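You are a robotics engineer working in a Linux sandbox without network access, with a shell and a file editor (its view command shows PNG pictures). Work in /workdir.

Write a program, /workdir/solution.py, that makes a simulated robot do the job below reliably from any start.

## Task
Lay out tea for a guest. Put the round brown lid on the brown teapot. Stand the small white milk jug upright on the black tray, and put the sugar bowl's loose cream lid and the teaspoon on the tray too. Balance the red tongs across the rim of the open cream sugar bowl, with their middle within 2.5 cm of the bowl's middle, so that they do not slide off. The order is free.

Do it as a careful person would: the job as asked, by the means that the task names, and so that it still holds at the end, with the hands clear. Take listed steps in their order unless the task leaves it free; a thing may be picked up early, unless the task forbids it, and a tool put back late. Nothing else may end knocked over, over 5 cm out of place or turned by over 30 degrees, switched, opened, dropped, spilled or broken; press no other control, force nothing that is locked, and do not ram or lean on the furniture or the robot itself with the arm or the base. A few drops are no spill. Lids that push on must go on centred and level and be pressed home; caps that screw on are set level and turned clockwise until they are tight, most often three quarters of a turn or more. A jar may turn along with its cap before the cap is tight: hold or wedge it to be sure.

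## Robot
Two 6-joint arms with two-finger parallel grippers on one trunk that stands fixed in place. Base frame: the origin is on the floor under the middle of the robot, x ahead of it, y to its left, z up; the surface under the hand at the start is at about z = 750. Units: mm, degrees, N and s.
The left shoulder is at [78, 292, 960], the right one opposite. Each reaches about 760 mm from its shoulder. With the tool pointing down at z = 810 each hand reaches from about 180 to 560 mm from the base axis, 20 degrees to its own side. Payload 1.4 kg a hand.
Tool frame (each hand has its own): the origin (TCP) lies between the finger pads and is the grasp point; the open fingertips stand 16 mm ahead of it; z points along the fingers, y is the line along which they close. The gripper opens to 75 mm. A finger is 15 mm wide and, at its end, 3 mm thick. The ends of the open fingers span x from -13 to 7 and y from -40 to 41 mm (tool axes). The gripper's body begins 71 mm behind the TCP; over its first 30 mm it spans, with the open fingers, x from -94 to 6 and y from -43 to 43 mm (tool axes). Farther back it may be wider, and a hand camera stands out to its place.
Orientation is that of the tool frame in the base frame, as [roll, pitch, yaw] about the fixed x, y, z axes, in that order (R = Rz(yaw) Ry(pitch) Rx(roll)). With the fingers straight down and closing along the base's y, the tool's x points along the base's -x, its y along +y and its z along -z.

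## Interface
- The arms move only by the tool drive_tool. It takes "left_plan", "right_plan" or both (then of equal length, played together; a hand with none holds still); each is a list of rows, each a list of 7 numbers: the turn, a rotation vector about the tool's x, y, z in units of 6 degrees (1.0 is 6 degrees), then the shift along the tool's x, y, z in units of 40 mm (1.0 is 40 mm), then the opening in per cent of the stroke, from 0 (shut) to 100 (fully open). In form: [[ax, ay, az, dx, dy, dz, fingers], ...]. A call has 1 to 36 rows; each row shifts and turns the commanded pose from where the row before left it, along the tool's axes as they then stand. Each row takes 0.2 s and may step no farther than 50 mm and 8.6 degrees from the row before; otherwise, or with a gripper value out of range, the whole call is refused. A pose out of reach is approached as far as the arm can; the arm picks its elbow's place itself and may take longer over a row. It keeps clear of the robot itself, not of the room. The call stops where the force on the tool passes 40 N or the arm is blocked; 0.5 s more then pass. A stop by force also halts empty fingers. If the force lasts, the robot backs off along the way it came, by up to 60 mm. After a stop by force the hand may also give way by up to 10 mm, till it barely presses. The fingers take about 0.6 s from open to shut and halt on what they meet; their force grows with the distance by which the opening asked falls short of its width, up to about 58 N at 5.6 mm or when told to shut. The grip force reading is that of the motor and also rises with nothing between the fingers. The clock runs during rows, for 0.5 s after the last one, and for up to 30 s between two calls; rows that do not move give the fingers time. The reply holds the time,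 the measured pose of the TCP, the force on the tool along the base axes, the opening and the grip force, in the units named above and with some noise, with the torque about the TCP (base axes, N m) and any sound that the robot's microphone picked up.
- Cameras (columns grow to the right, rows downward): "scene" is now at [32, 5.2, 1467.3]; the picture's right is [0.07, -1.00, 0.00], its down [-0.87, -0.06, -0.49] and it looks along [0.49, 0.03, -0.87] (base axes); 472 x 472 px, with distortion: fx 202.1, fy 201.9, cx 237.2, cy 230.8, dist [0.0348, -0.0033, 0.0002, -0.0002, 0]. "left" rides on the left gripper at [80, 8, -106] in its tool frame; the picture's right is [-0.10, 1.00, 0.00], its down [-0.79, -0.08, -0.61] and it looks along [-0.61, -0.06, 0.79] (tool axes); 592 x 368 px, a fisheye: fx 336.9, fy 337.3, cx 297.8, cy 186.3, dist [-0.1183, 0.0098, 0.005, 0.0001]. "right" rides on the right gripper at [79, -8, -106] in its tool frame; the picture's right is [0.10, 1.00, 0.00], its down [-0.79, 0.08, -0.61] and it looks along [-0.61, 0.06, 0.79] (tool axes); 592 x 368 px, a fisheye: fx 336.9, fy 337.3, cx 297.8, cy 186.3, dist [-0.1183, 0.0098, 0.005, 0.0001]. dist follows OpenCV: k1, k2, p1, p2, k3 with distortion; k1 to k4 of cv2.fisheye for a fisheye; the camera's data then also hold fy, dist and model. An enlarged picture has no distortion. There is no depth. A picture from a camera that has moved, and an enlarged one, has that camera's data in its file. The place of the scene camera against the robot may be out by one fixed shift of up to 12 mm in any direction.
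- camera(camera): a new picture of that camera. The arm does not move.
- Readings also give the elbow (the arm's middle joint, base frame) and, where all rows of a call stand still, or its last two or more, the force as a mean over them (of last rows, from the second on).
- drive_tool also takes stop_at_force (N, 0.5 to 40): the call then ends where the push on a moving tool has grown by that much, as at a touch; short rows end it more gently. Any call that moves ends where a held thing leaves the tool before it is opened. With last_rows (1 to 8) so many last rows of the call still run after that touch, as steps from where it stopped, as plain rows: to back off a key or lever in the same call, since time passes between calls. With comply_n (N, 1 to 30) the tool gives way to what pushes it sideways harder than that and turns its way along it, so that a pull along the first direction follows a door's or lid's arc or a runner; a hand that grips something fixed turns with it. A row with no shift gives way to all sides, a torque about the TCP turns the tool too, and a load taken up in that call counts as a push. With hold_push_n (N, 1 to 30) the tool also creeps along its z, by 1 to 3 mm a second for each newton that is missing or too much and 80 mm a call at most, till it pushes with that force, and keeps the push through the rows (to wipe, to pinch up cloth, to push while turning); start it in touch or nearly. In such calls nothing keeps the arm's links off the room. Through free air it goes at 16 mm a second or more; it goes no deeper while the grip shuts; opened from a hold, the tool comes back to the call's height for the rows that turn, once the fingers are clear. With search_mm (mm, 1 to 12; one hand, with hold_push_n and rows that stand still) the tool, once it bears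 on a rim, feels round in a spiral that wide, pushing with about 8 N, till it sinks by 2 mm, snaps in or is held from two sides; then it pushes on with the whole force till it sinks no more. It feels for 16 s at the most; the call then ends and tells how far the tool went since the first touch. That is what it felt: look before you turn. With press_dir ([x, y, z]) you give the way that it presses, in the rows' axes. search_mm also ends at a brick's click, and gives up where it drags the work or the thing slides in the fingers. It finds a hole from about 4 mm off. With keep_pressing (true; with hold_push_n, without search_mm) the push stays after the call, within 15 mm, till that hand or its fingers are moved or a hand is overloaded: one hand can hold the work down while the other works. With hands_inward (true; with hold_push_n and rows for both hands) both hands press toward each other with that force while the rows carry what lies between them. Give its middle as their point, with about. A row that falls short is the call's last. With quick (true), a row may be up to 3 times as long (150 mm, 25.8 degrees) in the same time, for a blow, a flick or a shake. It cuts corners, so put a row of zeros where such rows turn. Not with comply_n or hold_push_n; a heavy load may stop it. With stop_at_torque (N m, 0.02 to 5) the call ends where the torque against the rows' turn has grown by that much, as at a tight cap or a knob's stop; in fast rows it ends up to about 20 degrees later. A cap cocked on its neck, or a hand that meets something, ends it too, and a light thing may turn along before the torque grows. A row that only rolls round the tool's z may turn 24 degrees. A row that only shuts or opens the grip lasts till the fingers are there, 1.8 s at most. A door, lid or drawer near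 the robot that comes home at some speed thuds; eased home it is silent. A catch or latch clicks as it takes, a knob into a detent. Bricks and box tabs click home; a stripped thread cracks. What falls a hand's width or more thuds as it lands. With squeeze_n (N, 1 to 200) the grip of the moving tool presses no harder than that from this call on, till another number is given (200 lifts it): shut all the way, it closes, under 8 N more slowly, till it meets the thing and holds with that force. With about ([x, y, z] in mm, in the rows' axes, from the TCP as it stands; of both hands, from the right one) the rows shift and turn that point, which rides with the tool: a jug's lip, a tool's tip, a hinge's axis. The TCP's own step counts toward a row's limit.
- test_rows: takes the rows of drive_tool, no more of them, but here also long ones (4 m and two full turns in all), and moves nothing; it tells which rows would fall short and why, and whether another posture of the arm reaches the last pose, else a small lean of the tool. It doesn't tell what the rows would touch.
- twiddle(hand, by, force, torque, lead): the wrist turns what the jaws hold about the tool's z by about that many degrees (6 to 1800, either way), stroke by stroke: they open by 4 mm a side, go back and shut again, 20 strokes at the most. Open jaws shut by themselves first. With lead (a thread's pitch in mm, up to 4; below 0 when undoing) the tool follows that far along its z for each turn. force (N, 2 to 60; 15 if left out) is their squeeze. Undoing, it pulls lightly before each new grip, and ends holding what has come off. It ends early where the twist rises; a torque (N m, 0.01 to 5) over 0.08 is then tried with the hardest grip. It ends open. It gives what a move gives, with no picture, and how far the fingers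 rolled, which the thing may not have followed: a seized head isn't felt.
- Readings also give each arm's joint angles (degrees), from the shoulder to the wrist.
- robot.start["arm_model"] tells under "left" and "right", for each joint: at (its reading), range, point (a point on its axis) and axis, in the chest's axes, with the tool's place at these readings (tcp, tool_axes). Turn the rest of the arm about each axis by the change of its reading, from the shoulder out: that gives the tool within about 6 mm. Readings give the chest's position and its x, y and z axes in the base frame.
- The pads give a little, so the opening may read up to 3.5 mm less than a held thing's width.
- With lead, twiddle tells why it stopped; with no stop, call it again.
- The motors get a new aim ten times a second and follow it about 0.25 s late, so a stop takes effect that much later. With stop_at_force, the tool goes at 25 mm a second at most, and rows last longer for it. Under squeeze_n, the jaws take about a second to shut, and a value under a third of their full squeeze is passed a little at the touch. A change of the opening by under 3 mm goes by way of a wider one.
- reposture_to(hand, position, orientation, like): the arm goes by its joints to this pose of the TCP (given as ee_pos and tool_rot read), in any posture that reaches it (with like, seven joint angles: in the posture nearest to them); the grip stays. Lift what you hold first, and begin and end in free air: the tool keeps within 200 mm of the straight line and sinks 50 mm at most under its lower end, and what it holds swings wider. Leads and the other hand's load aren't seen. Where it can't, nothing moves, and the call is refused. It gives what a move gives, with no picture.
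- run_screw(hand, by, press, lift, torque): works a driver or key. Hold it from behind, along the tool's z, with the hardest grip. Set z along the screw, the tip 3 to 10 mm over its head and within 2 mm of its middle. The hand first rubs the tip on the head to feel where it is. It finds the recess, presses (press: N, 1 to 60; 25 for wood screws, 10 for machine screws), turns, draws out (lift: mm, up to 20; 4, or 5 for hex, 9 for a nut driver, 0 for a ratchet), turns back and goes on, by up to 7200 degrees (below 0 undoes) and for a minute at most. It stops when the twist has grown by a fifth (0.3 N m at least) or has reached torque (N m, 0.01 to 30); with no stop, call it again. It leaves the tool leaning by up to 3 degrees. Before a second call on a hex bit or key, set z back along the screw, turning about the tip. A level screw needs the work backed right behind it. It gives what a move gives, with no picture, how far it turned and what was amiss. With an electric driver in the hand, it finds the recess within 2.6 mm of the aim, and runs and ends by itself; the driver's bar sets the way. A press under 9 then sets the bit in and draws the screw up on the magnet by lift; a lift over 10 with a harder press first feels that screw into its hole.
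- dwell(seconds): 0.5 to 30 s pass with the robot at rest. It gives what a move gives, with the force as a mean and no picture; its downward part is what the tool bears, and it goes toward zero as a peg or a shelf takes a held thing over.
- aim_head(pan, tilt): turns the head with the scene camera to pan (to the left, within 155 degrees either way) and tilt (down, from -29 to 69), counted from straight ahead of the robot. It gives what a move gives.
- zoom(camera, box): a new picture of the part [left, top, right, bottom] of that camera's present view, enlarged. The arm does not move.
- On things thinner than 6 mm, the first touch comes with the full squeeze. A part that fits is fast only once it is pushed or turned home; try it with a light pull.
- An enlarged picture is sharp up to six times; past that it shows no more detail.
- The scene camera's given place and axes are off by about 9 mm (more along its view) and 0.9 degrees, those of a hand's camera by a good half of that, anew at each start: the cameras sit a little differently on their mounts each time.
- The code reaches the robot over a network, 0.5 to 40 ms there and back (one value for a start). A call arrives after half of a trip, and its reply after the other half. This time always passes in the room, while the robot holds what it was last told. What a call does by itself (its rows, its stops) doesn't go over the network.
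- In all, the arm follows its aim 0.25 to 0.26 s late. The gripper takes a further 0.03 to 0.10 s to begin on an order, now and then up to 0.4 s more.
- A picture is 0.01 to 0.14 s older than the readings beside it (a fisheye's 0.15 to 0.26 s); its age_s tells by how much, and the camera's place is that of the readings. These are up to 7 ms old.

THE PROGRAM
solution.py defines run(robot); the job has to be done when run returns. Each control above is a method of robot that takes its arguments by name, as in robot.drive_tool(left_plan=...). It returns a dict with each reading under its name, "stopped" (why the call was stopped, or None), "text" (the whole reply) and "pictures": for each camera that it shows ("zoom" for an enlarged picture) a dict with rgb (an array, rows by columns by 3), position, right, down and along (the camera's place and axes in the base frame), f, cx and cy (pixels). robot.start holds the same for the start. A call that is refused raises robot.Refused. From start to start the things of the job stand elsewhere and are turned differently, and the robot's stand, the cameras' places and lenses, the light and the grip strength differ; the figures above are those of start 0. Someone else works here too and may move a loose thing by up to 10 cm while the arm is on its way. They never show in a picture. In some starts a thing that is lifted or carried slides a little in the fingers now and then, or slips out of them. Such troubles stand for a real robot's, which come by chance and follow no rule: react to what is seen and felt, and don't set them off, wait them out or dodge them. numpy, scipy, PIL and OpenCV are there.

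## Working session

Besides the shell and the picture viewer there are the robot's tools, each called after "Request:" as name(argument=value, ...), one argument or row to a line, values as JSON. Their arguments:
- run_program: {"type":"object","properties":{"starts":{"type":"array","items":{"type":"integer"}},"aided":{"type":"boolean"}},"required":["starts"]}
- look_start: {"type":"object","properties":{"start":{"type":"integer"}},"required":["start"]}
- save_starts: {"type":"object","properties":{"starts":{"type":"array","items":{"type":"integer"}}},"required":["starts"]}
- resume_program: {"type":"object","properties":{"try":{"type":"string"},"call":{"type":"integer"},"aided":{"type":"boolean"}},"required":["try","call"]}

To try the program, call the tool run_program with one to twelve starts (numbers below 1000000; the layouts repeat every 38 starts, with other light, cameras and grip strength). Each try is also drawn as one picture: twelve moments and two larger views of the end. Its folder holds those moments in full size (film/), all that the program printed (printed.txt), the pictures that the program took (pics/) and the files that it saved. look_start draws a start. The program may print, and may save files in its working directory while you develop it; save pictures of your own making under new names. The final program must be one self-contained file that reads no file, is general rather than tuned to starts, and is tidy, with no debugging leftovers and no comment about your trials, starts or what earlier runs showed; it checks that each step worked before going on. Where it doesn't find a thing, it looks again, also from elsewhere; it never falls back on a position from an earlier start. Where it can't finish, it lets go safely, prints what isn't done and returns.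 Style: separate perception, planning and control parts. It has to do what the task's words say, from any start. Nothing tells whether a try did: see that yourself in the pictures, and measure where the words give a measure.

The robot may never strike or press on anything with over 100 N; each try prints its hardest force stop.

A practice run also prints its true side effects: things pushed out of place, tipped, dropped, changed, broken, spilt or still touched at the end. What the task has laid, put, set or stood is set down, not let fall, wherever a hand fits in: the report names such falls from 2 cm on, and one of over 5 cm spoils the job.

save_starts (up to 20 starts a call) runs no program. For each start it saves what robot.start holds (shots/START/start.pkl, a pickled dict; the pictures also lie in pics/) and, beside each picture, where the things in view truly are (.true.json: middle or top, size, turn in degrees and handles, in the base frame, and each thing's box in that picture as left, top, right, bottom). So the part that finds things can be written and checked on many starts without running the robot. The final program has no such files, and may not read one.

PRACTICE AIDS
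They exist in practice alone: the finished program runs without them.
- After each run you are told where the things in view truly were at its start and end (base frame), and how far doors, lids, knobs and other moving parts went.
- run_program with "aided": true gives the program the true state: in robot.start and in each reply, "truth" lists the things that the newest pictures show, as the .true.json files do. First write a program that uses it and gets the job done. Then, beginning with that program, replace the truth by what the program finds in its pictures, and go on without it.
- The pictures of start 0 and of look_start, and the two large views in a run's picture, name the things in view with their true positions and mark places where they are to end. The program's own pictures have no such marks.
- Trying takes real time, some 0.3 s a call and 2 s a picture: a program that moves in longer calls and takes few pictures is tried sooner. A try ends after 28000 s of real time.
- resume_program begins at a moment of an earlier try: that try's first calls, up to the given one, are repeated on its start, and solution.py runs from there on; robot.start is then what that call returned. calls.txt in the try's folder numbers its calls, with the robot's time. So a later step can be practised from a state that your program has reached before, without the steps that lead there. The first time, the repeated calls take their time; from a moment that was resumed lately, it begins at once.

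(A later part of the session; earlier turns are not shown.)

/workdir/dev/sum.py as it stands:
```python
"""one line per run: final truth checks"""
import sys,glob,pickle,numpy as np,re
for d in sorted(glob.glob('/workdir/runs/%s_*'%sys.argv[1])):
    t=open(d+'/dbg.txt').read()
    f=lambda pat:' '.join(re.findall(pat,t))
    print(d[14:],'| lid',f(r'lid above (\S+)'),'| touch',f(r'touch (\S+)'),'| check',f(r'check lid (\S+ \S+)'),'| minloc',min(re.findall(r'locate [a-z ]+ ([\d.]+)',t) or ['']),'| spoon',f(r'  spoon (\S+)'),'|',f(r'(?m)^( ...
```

Request:
run_program(
  starts=[5,6,7,8,15,19,25,28],
  aided=true,
)

```text
start 5: the program ran to its end; ended at 510 s after 546 calls; force stops 0; side effects: none; picture: runs/018_start5/film.png
truly, at the start (base frame, mm): teapot lid middle [541.0, 201.0, 770.0], turned 142.0 degrees; teapot middle [666.0, 439.0, 797.0], turned 172.0 degrees; milk jug middle [499.0, -25.0, 800.0], turned -100.0 degrees; tea tray top [410.0, -270.0, 755.0], turned -90.0 degrees; sugar bowl lid middle [624.0, 41.0, 768.0], turned -13.0 degrees; teaspoon middle [295.0, -35.0, 757.0], turned -133.0 degrees; tongs middle [389.0, 434.0, 765.0], turned -90.0 degrees; sugar bowl middle [337.0, 131.0, 782.0], turned 69.0 degrees; leather tray middle [410.0, -270.0, 761.0], turned -90.0 degrees; top desk drawer middle [459.0, 80.0, 613.0], slid to 0.0 (shut 0.0, open 360.0)
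truly, at the end (base frame, mm): teapot lid middle [663.0, 442.0, 854.0], turned 167.0 degrees; teapot middle [666.0, 439.0, 797.0], turned 172.0 degrees; milk jug middle [413.0, -347.0, 805.0], turned 179.0 degrees; tea tray top [410.0, -271.0, 755.0], turned -90.0 degrees; sugar bowl lid middle [395.0, -192.0, 773.0], turned -78.0 degrees; teaspoon middle [407.0, -252.0, 762.0], turned -173.0 degrees; tongs middle [325.0, 131.0, 824.0], turned 149.0 degrees; sugar bowl middle [337.0, 131.0, 782.0], turned 69.0 degrees; leather tray middle [410.0, -271.0, 761.0], turned -90.0 degrees; tea bag middle [547.0, -510.0, 760.0]
truly, parts that move: top desk drawer slides from 0 (shut) to 360 (open) mm: 0 at the start, 0 to 0 on the way, 0 at the end; kettle lid turns from 0 (shut) to 80 (open) degrees: 0 at the start, 0 to 0 on the way, 0 at the end; kettle switch turns from 0 (shut) to 14 (open) degrees: 0 at the start, 0 to 0 on the way, 0 at the end; kettle lid button slides from 0 (shut) to 3 (open) mm: -0 at the start, -0 to -0 on the way, -0 at the end; desk light switch rocker turns from -7 (shut) to 7 (open) degrees: 7 at the start, 7 to 7 on the way, 7 at the end; earbud case lid turns from 0 (shut) to 100 (open) degrees: -0 at the start, -0 to -0 on the way, -0 at the end; middle desk drawer slides from 0 (shut) to 360 (open) mm: 0 at the start, 0 to 0 on the way, 0 at the end
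Moving the sugar bowl lid: something is in its place.
Moving the milk jug: the tray is not where it was.
Tea is laid out.

start 6: the program ran to its end; ended at 452 s after 468 calls; force stops 0; side effects: none; picture: runs/018_start6/film.png
truly, at the start (base frame, mm): teapot lid middle [548.0, 118.0, 770.0], turned 101.0 degrees; teapot middle [603.0, 380.0, 797.0], turned -94.0 degrees; milk jug middle [558.0, -60.0, 800.0], turned 0.0 degrees; tea tray top [340.0, -292.0, 755.0], turned 94.0 degrees; sugar bowl lid middle [661.0, 59.0, 768.0], turned -21.0 degrees; teaspoon middle [451.0, 78.0, 757.0], turned -68.0 degrees; tongs middle [471.0, 301.0, 765.0], turned -90.0 degrees; sugar bowl middle [313.0, 125.0, 782.0], turned 150.0 degrees; leather tray middle [340.0, -292.0, 761.0], turned 94.0 degrees; top desk drawer middle [459.0, 80.0, 613.0], slid to 0.0 (shut 0.0, open 360.0)
truly, at the end (base frame, mm): teapot lid middle [603.0, 379.0, 854.0], turned 130.0 degrees; teapot middle [603.0, 380.0, 797.0], turned -94.0 degrees; milk jug middle [383.0, -367.0, 805.0], turned -28.0 degrees; tea tray top [340.0, -292.0, 755.0], turned 94.0 degrees; sugar bowl lid middle [315.0, -208.0, 773.0], turned -69.0 degrees; teaspoon middle [339.0, -307.0, 762.0], turned -160.0 degrees; tongs middle [318.0, 127.0, 824.0], turned -35.0 degrees; sugar bowl middle [313.0, 125.0, 782.0], turned 150.0 degrees; leather tray middle [340.0, -292.0, 761.0], turned 94.0 degrees; tea bag middle [547.0, -510.0, 760.0]
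truly, parts that move: top desk drawer slides from 0 (shut) to 360 (open) mm: 0 at the start, 0 to 0 on the way, 0 at the end; kettle lid turns from 0 (shut) to 80 (open) degrees: 0 at the start, 0 to 0 on the way, 0 at the end; kettle switch turns from 0 (shut) to 14 (open) degrees: 0 at the start, 0 to 0 on the way, 0 at the end; desk light switch rocker turns from -7 (shut) to 7 (open) degrees: 7 at the start, 7 to 7 on the way, 7 at the end; kettle lid button slides from 0 (shut) to 3 (open) mm: -0 at the start, -0 to -0 on the way, -0 at the end; earbud case lid turns from 0 (shut) to 100 (open) degrees: -0 at the start, -0 to -0 on the way, -0 at the end; middle desk drawer slides from 0 (shut) to 360 (open) mm: 0 at the start, 0 to 0 on the way, 0 at the end
The teapot lid did not stay in its place.
Moving the sugar bowl lid: the sugar bowl lid is not where it was.
Moving the sugar bowl lid: the sugar bowl lid is not in the hand (0 mm between the fingers).
Tea is laid out.

start 7: the program ran to its end; ended at 337 s after 351 calls; force stops 0; side effects: none; picture: runs/018_start7/film.png
truly, at the start (base frame, mm): teapot lid middle [502.0, 160.0, 770.0], turned -60.0 degrees; teapot middle [590.0, 328.0, 797.0], turned -176.0 degrees; milk jug middle [586.0, -112.0, 800.0], turned 93.0 degrees; tea tray top [350.0, -253.0, 755.0], turned -82.0 degrees; sugar bowl lid middle [623.0, 120.0, 768.0], turned 124.0 degrees; teaspoon middle [314.0, -35.0, 757.0], turned -2.0 degrees; tongs middle [343.0, 251.0, 765.0], turned -90.0 degrees; sugar bowl middle [292.0, 64.0, 782.0], turned 113.0 degrees; leather tray middle [350.0, -253.0, 761.0], turned -82.0 degrees
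truly, at the end (base frame, mm): teapot lid middle [588.0, 329.0, 854.0], turned -40.0 degrees; teapot middle [590.0, 328.0, 797.0], turned -176.0 degrees; milk jug middle [387.0, -325.0, 805.0], turned 18.0 degrees; tea tray top [350.0, -253.0, 755.0], turned -82.0 degrees; sugar bowl lid middle [321.0, -177.0, 773.0], turned 80.0 degrees; teaspoon middle [355.0, -253.0, 762.0], turned -15.0 degrees; tongs middle [296.0, 66.0, 824.0], turned -56.0 degrees; sugar bowl middle [292.0, 64.0, 782.0], turned 113.0 degrees; leather tray middle [350.0, -253.0, 761.0], turned -82.0 degrees; tea bag middle [547.0, -560.0, 760.0]
truly, parts that move: top desk drawer slides from 0 (shut) to 360 (open) mm: 0 at the start, 0 to 0 on the way, 0 at the end; kettle lid button slides from 0 (shut) to 3 (open) mm: -0 at the start, -0 to -0 on the way, -0 at the end; kettle lid turns from 0 (shut) to 80 (open) degrees: 0 at the start, 0 to 0 on the way, 0 at the end; kettle switch turns from 0 (shut) to 14 (open) degrees: 0 at the start, 0 to 0 on the way, 0 at the end; desk light switch rocker turns from -7 (shut) to 7 (open) degrees: 7 at the start, 7 to 7 on the way, 7 at the end; earbud case lid turns from 0 (shut) to 100 (open) degrees: -0 at the start, -0 to -0 on the way, -0 at the end; middle desk drawer slides from 0 (shut) to 360 (open) mm: 0 at the start, 0 to 0 on the way, 0 at the end
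Tea is laid out.

start 8: the program ran to its end; ended at 468 s after 473 calls; force stops 0; side effects: none; picture: runs/018_start8/film.png
truly, at the start (base frame, mm): teapot lid middle [510.0, 230.0, 770.0], turned -90.0 degrees; teapot middle [577.0, 383.0, 797.0], turned -8.0 degrees; milk jug middle [524.0, -26.0, 800.0], turned 137.0 degrees; tea tray top [410.0, -270.0, 755.0], turned -90.0 degrees; sugar bowl lid middle [563.0, 126.0, 768.0], turned 35.0 degrees; teaspoon middle [310.0, 97.0, 757.0], turned -8.0 degrees; tongs middle [354.0, 441.0, 765.0], turned -90.0 degrees; sugar bowl middle [311.0, 226.0, 782.0], turned 149.0 degrees; leather tray middle [410.0, -270.0, 761.0], turned -90.0 degrees; top desk drawer middle [459.0, 80.0, 613.0], slid to 0.0 (shut 0.0, open 360.0)
truly, at the end (base frame, mm): teapot lid middle [578.0, 384.0, 854.0], turned -53.0 degrees; teapot middle [577.0, 383.0, 797.0], turned -8.0 degrees; milk jug middle [423.0, -345.0, 805.0], turned 174.0 degrees; tea tray top [410.0, -270.0, 755.0], turned -90.0 degrees; sugar bowl lid middle [374.0, -190.0, 773.0], turned -3.0 degrees; teaspoon middle [412.0, -271.0, 762.0], turned 27.0 degrees; tongs middle [300.0, 223.0, 824.0], turned 165.0 degrees; sugar bowl middle [311.0, 226.0, 782.0], turned 150.0 degrees; leather tray middle [410.0, -270.0, 761.0], turned -90.0 degrees; tea bag middle [547.0, -510.0, 760.0]
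truly, parts that move: top desk drawer slides from 0 (shut) to 360 (open) mm: 0 at the start, 0 to 0 on the way, 0 at the end; kettle lid turns from 0 (shut) to 80 (open) degrees: 0 at the start, 0 to 0 on the way, 0 at the end; kettle switch turns from 0 (shut) to 14 (open) degrees: 0 at the start, 0 to 0 on the way, 0 at the end; desk light switch rocker turns from -7 (shut) to 7 (open) degrees: 7 at the start, 7 to 7 on the way, 7 at the end; kettle lid button slides from 0 (shut) to 3 (open) mm: -0 at the start, -0 to -0 on the way, -0 at the end; earbud case lid turns from 0 (shut) to 100 (open) degrees: -0 at the start, -0 to -0 on the way, -0 at the end; middle desk drawer slides from 0 (shut) to 360 (open) mm: 0 at the start, 0 to 0 on the way, 0 at the end
Moving the sugar bowl lid: the sugar bowl lid is not where it was.
Moving the tongs: the left hand met something.
Tea is laid out.

start 15: the program ran to its end; ended at 410 s after 431 calls; force stops 0; side effects: none; picture: runs/018_start15/film.png
truly, at the start (base frame, mm): teapot lid middle [665.0, 198.0, 770.0], turned -1.0 degrees; teapot middle [582.0, 364.0, 797.0], turned 24.0 degrees; milk jug middle [676.0, 44.0, 800.0], turned -58.0 degrees; tea tray top [404.0, -222.0, 755.0], turned -92.0 degrees; sugar bowl lid middle [548.0, 103.0, 768.0], turned -5.0 degrees; teaspoon middle [372.0, -6.0, 757.0], turned 9.0 degrees; tongs middle [411.0, 440.0, 765.0], turned -90.0 degrees; sugar bowl middle [355.0, 156.0, 782.0], turned -51.0 degrees; leather tray middle [404.0, -222.0, 761.0], turned -92.0 degrees; top desk drawer middle [509.0, 80.0, 613.0], slid to 0.0 (shut 0.0, open 360.0)
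truly, at the end (base frame, mm): teapot lid middle [587.0, 366.0, 854.0], turned 18.0 degrees; teapot middle [582.0, 364.0, 797.0], turned 24.0 degrees; milk jug middle [448.0, -307.0, 805.0], turned -28.0 degrees; tea tray top [404.0, -222.0, 755.0], turned -92.0 degrees; sugar bowl lid middle [376.0, -140.0, 773.0], turned -28.0 degrees; teaspoon middle [424.0, -222.0, 762.0], turned 33.0 degrees; tongs middle [343.0, 156.0, 824.0], turned 155.0 degrees; sugar bowl middle [355.0, 156.0, 782.0], turned -51.0 degrees; leather tray middle [404.0, -222.0, 761.0], turned -92.0 degrees; tea bag middle [597.0, -510.0, 760.0]
truly, parts that move: top desk drawer slides from 0 (shut) to 360 (open) mm: 0 at the start, 0 to 0 on the way, 0 at the end; kettle lid turns from 0 (shut) to 80 (open) degrees: 0 at the start, 0 to 0 on the way, 0 at the end; kettle switch turns from 0 (shut) to 14 (open) degrees: 0 at the start, 0 to 0 on the way, 0 at the end; kettle lid button slides from 0 (shut) to 3 (open) mm: -0 at the start, -0 to -0 on the way, -0 at the end; desk light switch rocker turns from -7 (shut) to 7 (open) degrees: 7 at the start, 7 to 7 on the way, 7 at the end; earbud case lid turns from 0 (shut) to 100 (open) degrees: -0 at the start, -0 to -0 on the way, -0 at the end; middle desk drawer slides from 0 (shut) to 360 (open) mm: 0 at the start, 0 to 0 on the way, 0 at the end
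Tea is laid out.

start 19: the program ran to its end; ended at 390 s after 418 calls; force stops 0; side effects: none; picture: runs/018_start19/film.png
truly, at the start (base frame, mm): teapot lid middle [532.0, 199.0, 770.0], turned -72.0 degrees; teapot middle [562.0, 456.0, 797.0], turned -94.0 degrees; milk jug middle [508.0, -10.0, 800.0], turned 0.0 degrees; tea tray top [360.0, -220.0, 755.0], turned -90.0 degrees; sugar bowl lid middle [555.0, 95.0, 768.0], turned 177.0 degrees; teaspoon middle [227.0, 86.0, 757.0], turned 111.0 degrees; tongs middle [403.0, 393.0, 765.0], turned -90.0 degrees; sugar bowl middle [310.0, 332.0, 782.0], turned -161.0 degrees; leather tray middle [360.0, -220.0, 761.0], turned -90.0 degrees; top desk drawer middle [409.0, 130.0, 613.0], slid to 0.0 (shut 0.0, open 360.0)
truly, at the end (base frame, mm): teapot lid middle [562.0, 451.0, 854.0], turned -46.0 degrees; teapot middle [562.0, 456.0, 797.0], turned -94.0 degrees; milk jug middle [403.0, -306.0, 805.0], turned -34.0 degrees; tea tray top [361.0, -220.0, 755.0], turned -90.0 degrees; sugar bowl lid middle [321.0, -140.0, 773.0], turned 140.0 degrees; teaspoon middle [362.0, -218.0, 762.0], turned 43.0 degrees; tongs middle [303.0, 325.0, 824.0], turned -173.0 degrees; sugar bowl middle [310.0, 332.0, 782.0], turned -161.0 degrees; tea bag middle [497.0, -460.0, 760.0]; leather tray middle [361.0, -220.0, 761.0], turned -90.0 degrees; tea bag middle [560.0, -458.0, 760.0]; bamboo dish middle [560.0, -458.0, 757.0], turned -89.0 degrees; mobile phone middle [563.0, 629.0, 755.0], turned -84.0 degrees
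truly, parts that move: top desk drawer slides from 0 (shut) to 360 (open) mm: 0 at the start, 0 to 0 on the way, 0 at the end; kettle lid turns from 0 (shut) to 80 (open) degrees: 0 at the start, 0 to 0 on the way, 0 at the end; kettle switch turns from 0 (shut) to 14 (open) degrees: 0 at the start, 0 to 0 on the way, 0 at the end; desk light switch rocker turns from -7 (shut) to 7 (open) degrees: 7 at the start, 7 to 7 on the way, 7 at the end; kettle lid button slides from 0 (shut) to 3 (open) mm: -0 at the start, -0 to -0 on the way, -0 at the end; earbud case lid turns from 0 (shut) to 100 (open) degrees: -0 at the start, -0 to -0 on the way, -0 at the end; middle desk drawer slides from 0 (shut) to 360 (open) mm: 0 at the start, 0 to 0 on the way, 0 at the end
The teapot lid did not stay in its place.
Tea is laid out.

start 25: the program ran to its end; ended at 437 s after 466 calls; force stops 0; side effects: none; picture: runs/018_start25/film.png
truly, at the start (base frame, mm): teapot lid middle [575.0, 212.0, 770.0], turned -132.0 degrees; teapot middle [626.0, 425.0, 797.0], turned 177.0 degrees; milk jug middle [558.0, -60.0, 800.0], turned 0.0 degrees; tea tray top [410.0, -270.0, 755.0], turned -90.0 degrees; sugar bowl lid middle [655.0, 36.0, 768.0], turned 7.0 degrees; teaspoon middle [406.0, 70.0, 757.0], turned 42.0 degrees; tongs middle [441.0, 260.0, 765.0], turned -90.0 degrees; sugar bowl middle [329.0, 249.0, 782.0], turned -122.0 degrees; leather tray middle [410.0, -270.0, 761.0], turned -90.0 degrees; top desk drawer middle [459.0, 80.0, 613.0], slid to 0.0 (shut 0.0, open 360.0)
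truly, at the end (base frame, mm): teapot lid middle [624.0, 425.0, 854.0], turned -130.0 degrees; teapot middle [626.0, 425.0, 797.0], turned 177.0 degrees; milk jug middle [425.0, -353.0, 805.0], turned -19.0 degrees; tea tray top [410.0, -270.0, 755.0], turned -90.0 degrees; sugar bowl lid middle [376.0, -195.0, 773.0], turned -28.0 degrees; teaspoon middle [425.0, -269.0, 762.0], turned 27.0 degrees; tongs middle [334.0, 249.0, 824.0], turned -40.0 degrees; sugar bowl middle [329.0, 249.0, 782.0], turned -122.0 degrees; leather tray middle [410.0, -270.0, 761.0], turned -90.0 degrees; tea bag middle [547.0, -510.0, 760.0]
truly, parts that move: top desk drawer slides from 0 (shut) to 360 (open) mm: 0 at the start, 0 to 0 on the way, 0 at the end; kettle lid turns from 0 (shut) to 80 (open) degrees: 0 at the start, 0 to 0 on the way, 0 at the end; kettle switch turns from 0 (shut) to 14 (open) degrees: 0 at the start, 0 to 0 on the way, 0 at the end; desk light switch rocker turns from -7 (shut) to 7 (open) degrees: 7 at the start, 7 to 7 on the way, 7 at the end; kettle lid button slides from 0 (shut) to 3 (open) mm: -0 at the start, -0 to -0 on the way, -0 at the end; earbud case lid turns from 0 (shut) to 100 (open) degrees: -0 at the start, -0 to -0 on the way, -0 at the end; middle desk drawer slides from 0 (shut) to 360 (open) mm: 0 at the start, 0 to 0 on the way, 0 at the end
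Moving the teapot lid: the teapot lid is not in the hand (0 mm between the fingers).
Moving the teapot lid: the teapot lid is not where it was.
The teapot lid did not stay in its place.
Tea is laid out.

start 28: the program ran to its end; ended at 405 s after 424 calls; force stops 0; side effects: none; picture: runs/018_start28/film.png
truly, at the start (base frame, mm): teapot lid middle [601.0, 252.0, 770.0], turned 20.0 degrees; teapot middle [573.0, 442.0, 797.0], turned 94.0 degrees; milk jug middle [607.0, -27.0, 800.0], turned -90.0 degrees; tea tray top [410.0, -220.0, 755.0], turned -90.0 degrees; sugar bowl lid middle [669.0, 91.0, 768.0], turned -88.0 degrees; teaspoon middle [322.0, 89.0, 757.0], turned 93.0 degrees; tongs middle [452.0, 424.0, 765.0], turned -90.0 degrees; sugar bowl middle [416.0, 168.0, 782.0], turned 56.0 degrees; leather tray middle [410.0, -220.0, 761.0], turned -90.0 degrees; top desk drawer middle [459.0, 130.0, 613.0], slid to 0.0 (shut 0.0, open 360.0)
truly, at the end (base frame, mm): teapot lid middle [574.0, 446.0, 854.0], turned 41.0 degrees; teapot middle [573.0, 442.0, 797.0], turned 94.0 degrees; milk jug middle [413.0, -304.0, 805.0], turned -159.0 degrees; tea tray top [410.0, -220.0, 755.0], turned -90.0 degrees; sugar bowl lid middle [375.0, -143.0, 773.0], turned -127.0 degrees; teaspoon middle [427.0, -216.0, 762.0], turned 35.0 degrees; tongs middle [403.0, 165.0, 824.0], turned 160.0 degrees; sugar bowl middle [416.0, 168.0, 782.0], turned 57.0 degrees; leather tray middle [410.0, -220.0, 761.0], turned -90.0 degrees; tea bag middle [547.0, -460.0, 760.0]
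truly, parts that move: top desk drawer slides from 0 (shut) to 360 (open) mm: 0 at the start, 0 to 0 on the way, 0 at the end; kettle lid turns from 0 (shut) to 80 (open) degrees: 0 at the start, 0 to 0 on the way, 0 at the end; kettle switch turns from 0 (shut) to 14 (open) degrees: 0 at the start, 0 to 0 on the way, 0 at the end; kettle lid button slides from 0 (shut) to 3 (open) mm: -0 at the start, -0 to -0 on the way, -0 at the end; desk light switch rocker turns from -7 (shut) to 7 (open) degrees: 7 at the start, 7 to 7 on the way, 7 at the end; earbud case lid turns from 0 (shut) to 100 (open) degrees: -0 at the start, -0 to -0 on the way, -0 at the end; middle desk drawer slides from 0 (shut) to 360 (open) mm: 0 at the start, 0 to 0 on the way, 0 at the end
The teapot lid did not stay in its place.
Moving the tongs: the tongs is not in the hand (0 mm between the fingers).
Tea is laid out.
```

```bash
cd /workdir && ls && ls parts dev && wc -l parts/*.py && python3 dev/sum.py 018
```

```text
__pycache__
build.sh
dev
parts
parts_v1
pics
runs
shots
solution.py
start0
v
dev:
a1.py
a2.py
a3.py
a4.py
a5.py
a6.py
a7.py
base0.py
e1.py
e2.py
e20.py
e3.py
e4.py
e5.py
e6.py
e7.py
e8.py
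f.sh
fit.py
geo.py
handcal.pkl
handobs.pkl
hv.py
kin.py
lib.py
p0.py
rec.py
replay.py
scenecal.pkl
sum.py
t1.py
t10.py
t11.py
t12.py
t13.py
t14.py
t15.py
t16.py
t17.py
t18.py
t19.py
t2.py
t20.py
t21.py
t22.py
t23.py
t24.py
t25.py
t26.py
t27.py
t28.py
t3.py
t4.py
t5.py
t6.py
t7.py
t8.py
t9.py
truth.py

parts:
a_head.py
a_kin.py
b_view.py
c_rims.py
d_stencil.py
e_hand.py
e_scene.py
f_calib.py
g_plan.py
h_control.py
i_job.py
   95 parts/a_head.py
   35 parts/a_kin.py
  166 parts/b_view.py
  276 parts/c_rims.py
  114 parts/d_stencil.py
   48 parts/e_hand.py
  165 parts/e_scene.py
  147 parts/f_calib.py
  339 parts/g_plan.py
  221 parts/h_control.py
  267 parts/i_job.py
 1873 total
018_start15 | lid -6.32 | touch 4.96 -5.97 -3.15 7.45 -2.43 | check 0.72 0.65 | minloc 0.48 | spoon 1.01 1.16 1.16 0.89 0.92 0.91 0.94 | 
018_start19 | lid -7.34 -7.39 | touch 7.39 -3.28 0.78 -1.6 | check 0.76 0.47 0.73 0.86 0.72 0.77 | minloc 0.63 | spoon 0.91 1.05 1.05 1.04 0.86 0.83 0.85 | 
018_start25 | lid -1.5 -6.31 | touch 4.39 -5.13 -0.39 -0.34 | check 0.66 0.87 0.63 0.9 | minloc 0.21 | spoon 1.02 1.17 1.17 1.17 1.17 1.17 0.96 0.98 1.01 | 72 72 95
018_start28 | lid -6.46 | touch 6.54 -6.61 1.34 -3.77 | check 0.73 0.75 0.71 0.63 | minloc 0.66 | spoon 1.0 1.15 1.16 1.15 0.97 1.02 1.0 1.0 | 350 350
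018_start5 | lid -2.59 -0.31 -7.47 | touch 33.47 1.72 -5.01 0.25 -1.26 6.67 -3.58 | check 0.74 0.95 | minloc 0.53 | spoon 1.07 1.22 1.21 0.89 0.89 0.89 0.91 0.9 | 187 324
018_start6 | lid -7.01 | touch 3.71 -0.43 -3.99 1.9 | check 0.69 0.69 0.69 0.66 | minloc 0.21 | spoon 0.91 1.06 1.06 1.06 1.07 1.06 0.85 0.84 0.84 | 148 196 196
018_start7 | lid -7.11 | touch 9.16 -5.11 0.83 -2.82 | check 0.76 0.69 | minloc 0.53 | spoon 1.04 1.19 1.2 0.98 0.98 0.99 | 
018_start8 | lid -6.66 | touch 4.36 -4.05 -1.98 0.87 -1.76 | check 0.81 0.77 | minloc 0.17 | spoon 1.04 1.19 1.19 1.19 0.91 0.95 0.95 0.96 | 136 384
```

```bash
cd /workdir && cat parts/i_job.py
```

```text
# ======================================================================================
# The job
# ======================================================================================

# Pitch, swing and height of the looks that calibrate a hand; the second set is for when the first isn't enough.
CALIBRATION_LOOKS = (((15, -25, 945), (35, 0, 925), (20, 25, 935)), ((25, -10, 960), (10, 10, 930), (30, 30, 970)))
# Bearing, distance, swing and pitch of the looks with which a hand searches the desk.
SEARCH_LOOKS = ((25, 420, -55, 20), (0, 330, 0, 5), (-45, 330, 0, 5), (-45, 450, 55, 25), (-10, 480, 0, 25))
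# Shifts along and across the line of sight with which the teapot's lid is tried, and how far it sinks from the rim.
LID_NUDGES = ((-1, 0), (-1, 0), (1.5, 0), (-3.5, 0), (-1, 2), (-1, -2))
LID_SINK = 6.5
MOST_MOVES, MOST_FAILURES, MOST_SEARCHES = 18, 5, 3
TASKS = {POT_LID: 'the lid is not on the teapot', BOWL_LID: "the sugar bowl's lid is not on the tray",
         SPOON: 'the teaspoon is not on the tray', JUG: 'the milk jug is not on the tray',
         TONGS: 'the tongs are not across the sugar bowl'}


class Job:
    """Looks at the desk, moves one thing, and looks again, until all is laid out."""

    def __init__(self, robot):
        self.robot = robot
        self.motors = Motors(robot)
        self.cameras = Cameras(robot, self.motors)
        self.arms = {hand: Arm(self.motors, hand) for hand in HANDS}
        self.things, self.bare = {}, np.zeros((0, 3))
        self.failed, self.empty_places = [], []
        self.lid_sits = False
        self.searches = 0

    def work(self):
        self.motors.drive({hand: [PARKED[hand]] for hand in HANDS})
        self.robot.aim_head(pan=8, tilt=56)
        self.calibrate()
        self.survey()
        for _ in range(MOST_MOVES):
            todo = [name for name in self.unfinished() if {name, GOALS[name]} <= self.things.keys()
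                    and sum(move.name == name for move in self.failed) < MOST_FAILURES]
            move = choose_move(todo, self.things, self.bare, self.failed)
            if move is None:
                break
            self.carry_out(move)
            self.survey()
            if move.final and move.name in self.unfinished() and not any(move is other for other in self.failed):
                print('The %s did not stay in its place.' % move.name)
                self.failed.append(move)

    def unfinished(self):
        return [name for name in GOALS if not is_done(name, self.things) or (name == POT_LID and not self.lid_sits)]

    # ---- Getting to know the desk ----

    def calibrate(self):
        for _ in range(3):
            plan = self.cameras.desk()
            things = {name: pose for name in RIMS if (pose := find_round(plan, name))}
            if len(things) >= 3:
                break
        if not things:
            raise Setback('none of the china is in sight')
        calibration, looks, hands = Calibration(plan, things), [], HANDS
        for styles in CALIBRATION_LOOKS:
            for hand in hands:
                own = []
                for style in styles:
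                    self.arms[hand].swing(look_pose(hand, self.cameras.mounts[hand], style, things))
                    own.append(self.cameras.raw_look(hand))
                self.arms[hand].swing(PARKED[hand])
                looks += own
                mount = find_mount([look.view for look in looks if look.hand == hand], self.cameras.mounts[hand])
                dbg('mount', mount and mount.p - self.cameras.mounts[hand].p)
                calibration.arms[hand].mount = mount or self.cameras.mounts[hand]
                for look in own:
                    hide_gripper(look.view, calibration.arms[hand].mount, FULL_GAP)
            agreed = calibration.solve(looks)
            dbg('calib', agreed, calibration.head, *[a.errors for a in calibration.arms.values()])
            hands = [hand for hand in HANDS if agreed[hand] < 5 or calibration.arms[hand].mount is self.cameras.mounts[hand]]
            if not hands:
                break
        self.cameras.head = calibration.head
        for hand, arm in self.arms.items():
            arm.model = calibration.arms[hand]

    def read(self, plan):
        """The things in a plan view; a spoon that has long been missing is believed more readily."""
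        return read_desk(plan, self.things, self.empty_places, 0.72 - 0.07 * self.searches * (SPOON not in self.things))

    def survey(self):
        """Find all things afresh; one that is hidden now keeps the place where it last was."""
        plan = self.cameras.desk()
        seen = self.read(plan)
        if TEAPOT in seen and POT_LID not in seen and is_done(POT_LID, self.things):
            del self.things[POT_LID]
        self.things.update(seen)
        self.bare = bare_places(plan)
        dbg('survey', len(seen), len(self.bare), {n: np.r_[p.p, bearing(p.R[:, 0])].round(1).tolist() for n, p in seen.items()})
        if SHAPES.keys() - self.things.keys() and self.searches < MOST_SEARCHES:
            self.searches += 1
            self.search()
        self.lid_sits &= is_done(POT_LID, self.things)

    def search(self):
        """Look for missing things with the hands' cameras."""
        for hand, arm in self.arms.items():
            side = 1 if hand == 'left' else -1
            for angle, radius, swing, pitch in SEARCH_LOOKS:
                missing = SHAPES.keys() - self.things.keys()
                if missing:
                    arm.swing(Pose(level(SHOULDERS[hand]) + radius * heading(side * angle) + 950 * UP,
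                                   pointing(side * (angle + swing), pitch)))
                    view = self.cameras.look(arm)
                    seen = self.read(plan_view([view], view.pose.p, *DESK_AREA))
                    dbg('search', missing, list(seen))
                    self.things.update({name: seen[name] for name in missing & seen.keys()})
            arm.swing(PARKED[hand])

    def refind(self, view, name, reach, before=()):
        """Measure a thing in a hand view; if it isn't there, forget its place."""
        found = locate(view, name, self.things, reach, before)
        if found is None:
            raise Setback('the %s is not where it was' % name)
        self.things[name] = found
        return found

    # ---- Moving one thing ----

    def carry_out(self, move):
        arm, origin = self.arms[move.hand], self.things[move.name]
        dbg('MOVE', move.name, move.hand, move.cost, move.final, np.degrees(np.arcsin(-move.grasp.R[2, 0])), move.grasp.p, move.goal.p)
        try:
            if self.take(arm, move):
                self.put(arm, move.seats)
        except Setback as why:
            print('Moving the %s: %s.' % (move.name, why))
            dbg('SETBACK', why)
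            self.failed.append(move)
            self.recover(arm, origin)
        arm.withdraw(self.things)

    def take(self, arm, move):
        """Grasp and lift a thing. False if a close look shows that there is no need to."""
        name, planned = move.name, self.things[move.name]
        self.motors.opening[arm.hand] = GRIPS[name].gap
        lookout = first_look_pose(name, arm.hand, move.grasp, self.things)
        arm.travel(lookout, self.things)
        arm.approach(lookout, 5, 15)
        try:
            pose = self.refind(self.cameras.look(arm), name, 20)
        except Setback:
            self.empty_places.append(planned.p)
            self.things.pop(name)
            raise
        arm.approach(moved_along(move.grasp, name, planned, pose).shifted((36 if name == JUG else 20) * UP), 3, 10)
        view = self.cameras.look(arm)
        if name == POT_LID and is_done(name, self.things) and lid_is_seated(view, self.things[TEAPOT]):
            self.lid_sits = True
            return False
        pose = self.refind(view, name, 8)
        grasp = moved_along(move.grasp, name, planned, pose)
        if name == SPOON:
            pose = pose.shifted(arm.creep(grasp) * UP)
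            arm.relax()
        else:
            arm.approach(grasp, 1.5, 5)
        dbg('pad at', arm.where().local(pose.apply(GRIPS[name].point)), pose.p[2])
        arm.grasp(name, pose)
        arm.rise(LIFT)
        self.watch_load(arm)
        return True

    def watch_load(self, arm):
        """Look whether the thing is still in the hand and how it sits there. Returns the view."""
        view, tool = self.cameras.look(arm), arm.where()
        arm.check_load()
        if arm.load in RIMS:
            seen = sight_close(view, arm.load, tool @ arm.held, 10, 5.0, 6.0)
            new = tool.inverse() @ seen.pose
            dbg('  held', self.motors.gap(arm.hand), seen.support, new.apply(GRIPS[arm.load].point), 'tilt', rotvec_of(new.R @ arm.held.R.T))
            if seen.support > 0.45:
                arm.held = new
        return view

    def put(self, arm, seats):
        """Carry the held thing to one of the seats, set it down and let go."""
        name = arm.load
        carry = plan_carry(name, arm.hand, arm.where(), arm.held, seats, self.things)
        if carry is None:
            raise Setback('there is no way to carry it')
        _, goal, way = carry
        dbg('carry', carry[0], goal.p, max(p.p[2] for p in way) - way[0].p[2])
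        arm.follow(way[1:], 25)
        support = support_of(name, goal.p[2])
        if support == TEAPOT:
            goal = self.seat_lid(arm, goal)
        else:
            goal = self.aim_at_seat(arm, goal, 22)
            release = goal @ arm.held.inverse()
            above = arm.creep(release)
            dbg('  touch', above)
            if above > 15:
                raise Setback('something is in its place')
        arm.let_go()
        self.things[name] = goal
        if support == TEAPOT:
            arm.rise(18)
            self.lid_sits = lid_is_seated(self.cameras.look(arm), self.things[TEAPOT])
        arm.rise(HOVER - 18 * (support == TEAPOT))

    def aim_at_seat(self, arm, goal, reach):
        """Look at the held thing and at what is to bear it; returns the goal as it is now."""
        name, view = arm.load, self.watch_load(arm)
        before = [(name, arm.where() @ arm.held)] if name in RIMS else []
        if support := support_of(name, goal.p[2]):
            old = self.things[support]
            return goal.shifted(self.refind(view, support, reach, before).p - old.p)
        before += [(other, self.things[other]) for other in (JUG, BOWL_LID) if other != name and other in self.things]
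        if TRAY in self.things and on_tray(self.things[TRAY], goal.p) and not dark_around(view, goal.p, before):
            raise Setback('the tray is not where it was')
        return goal

    def seat_lid(self, arm, goal):
        """Centre the lid over the teapot by sight and lower it till it has sunk into the opening."""
        goal = self.aim_at_seat(arm, goal, 22)
        for along, across in LID_NUDGES:
            arm.approach((goal @ arm.held.inverse()).shifted((LID_SINK + 12) * UP), 2.5, 8)
            goal = self.aim_at_seat(arm, goal, 6)
            sideways = unit(level(arm.where().R[:, 1]))
            on_rim = (goal @ arm.held.inverse()).shifted(along * np.cross(sideways, UP) + across * sideways + LID_SINK * UP)
            arm.approach(on_rim.shifted(6 * UP), 1, 4)
            above = arm.creep(on_rim, 3.0)
            dbg('  lid above', above)
            if above < -LID_SINK / 2:
                return goal
        raise Setback('it does not sink into the opening')

    def recover(self, arm, origin):
        """Set a held thing back where it came from, or else down where it is, and clear the hand."""
        try:
            if arm.load:
                arm.rise(12)
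                self.put(arm, Seats(origin.p[None], np.zeros(1)))
                return
        except Setback as why:
            dbg('SETBACK 2', why)
        self.set_down(arm)
        arm.rise(HOVER)

    def set_down(self, arm):
        with suppress(Setback):
            if arm.load:
                arm.creep(arm.where().shifted((DESK - (arm.where() @ arm.held).p[2]) * UP))
                arm.let_go()


def run(robot):
    job = Job(robot)
    try:
        job.work()
    except (Setback, robot.Refused) as why:
        print('Stopped: %s.' % why)
        for arm in job.arms.values():
            job.set_down(arm)
            arm.withdraw(job.things)
    unfinished = job.unfinished()
    print('Not done: %s.' % '; '.join(TASKS[name] for name in unfinished) if unfinished else 'Tea is laid out.')
```

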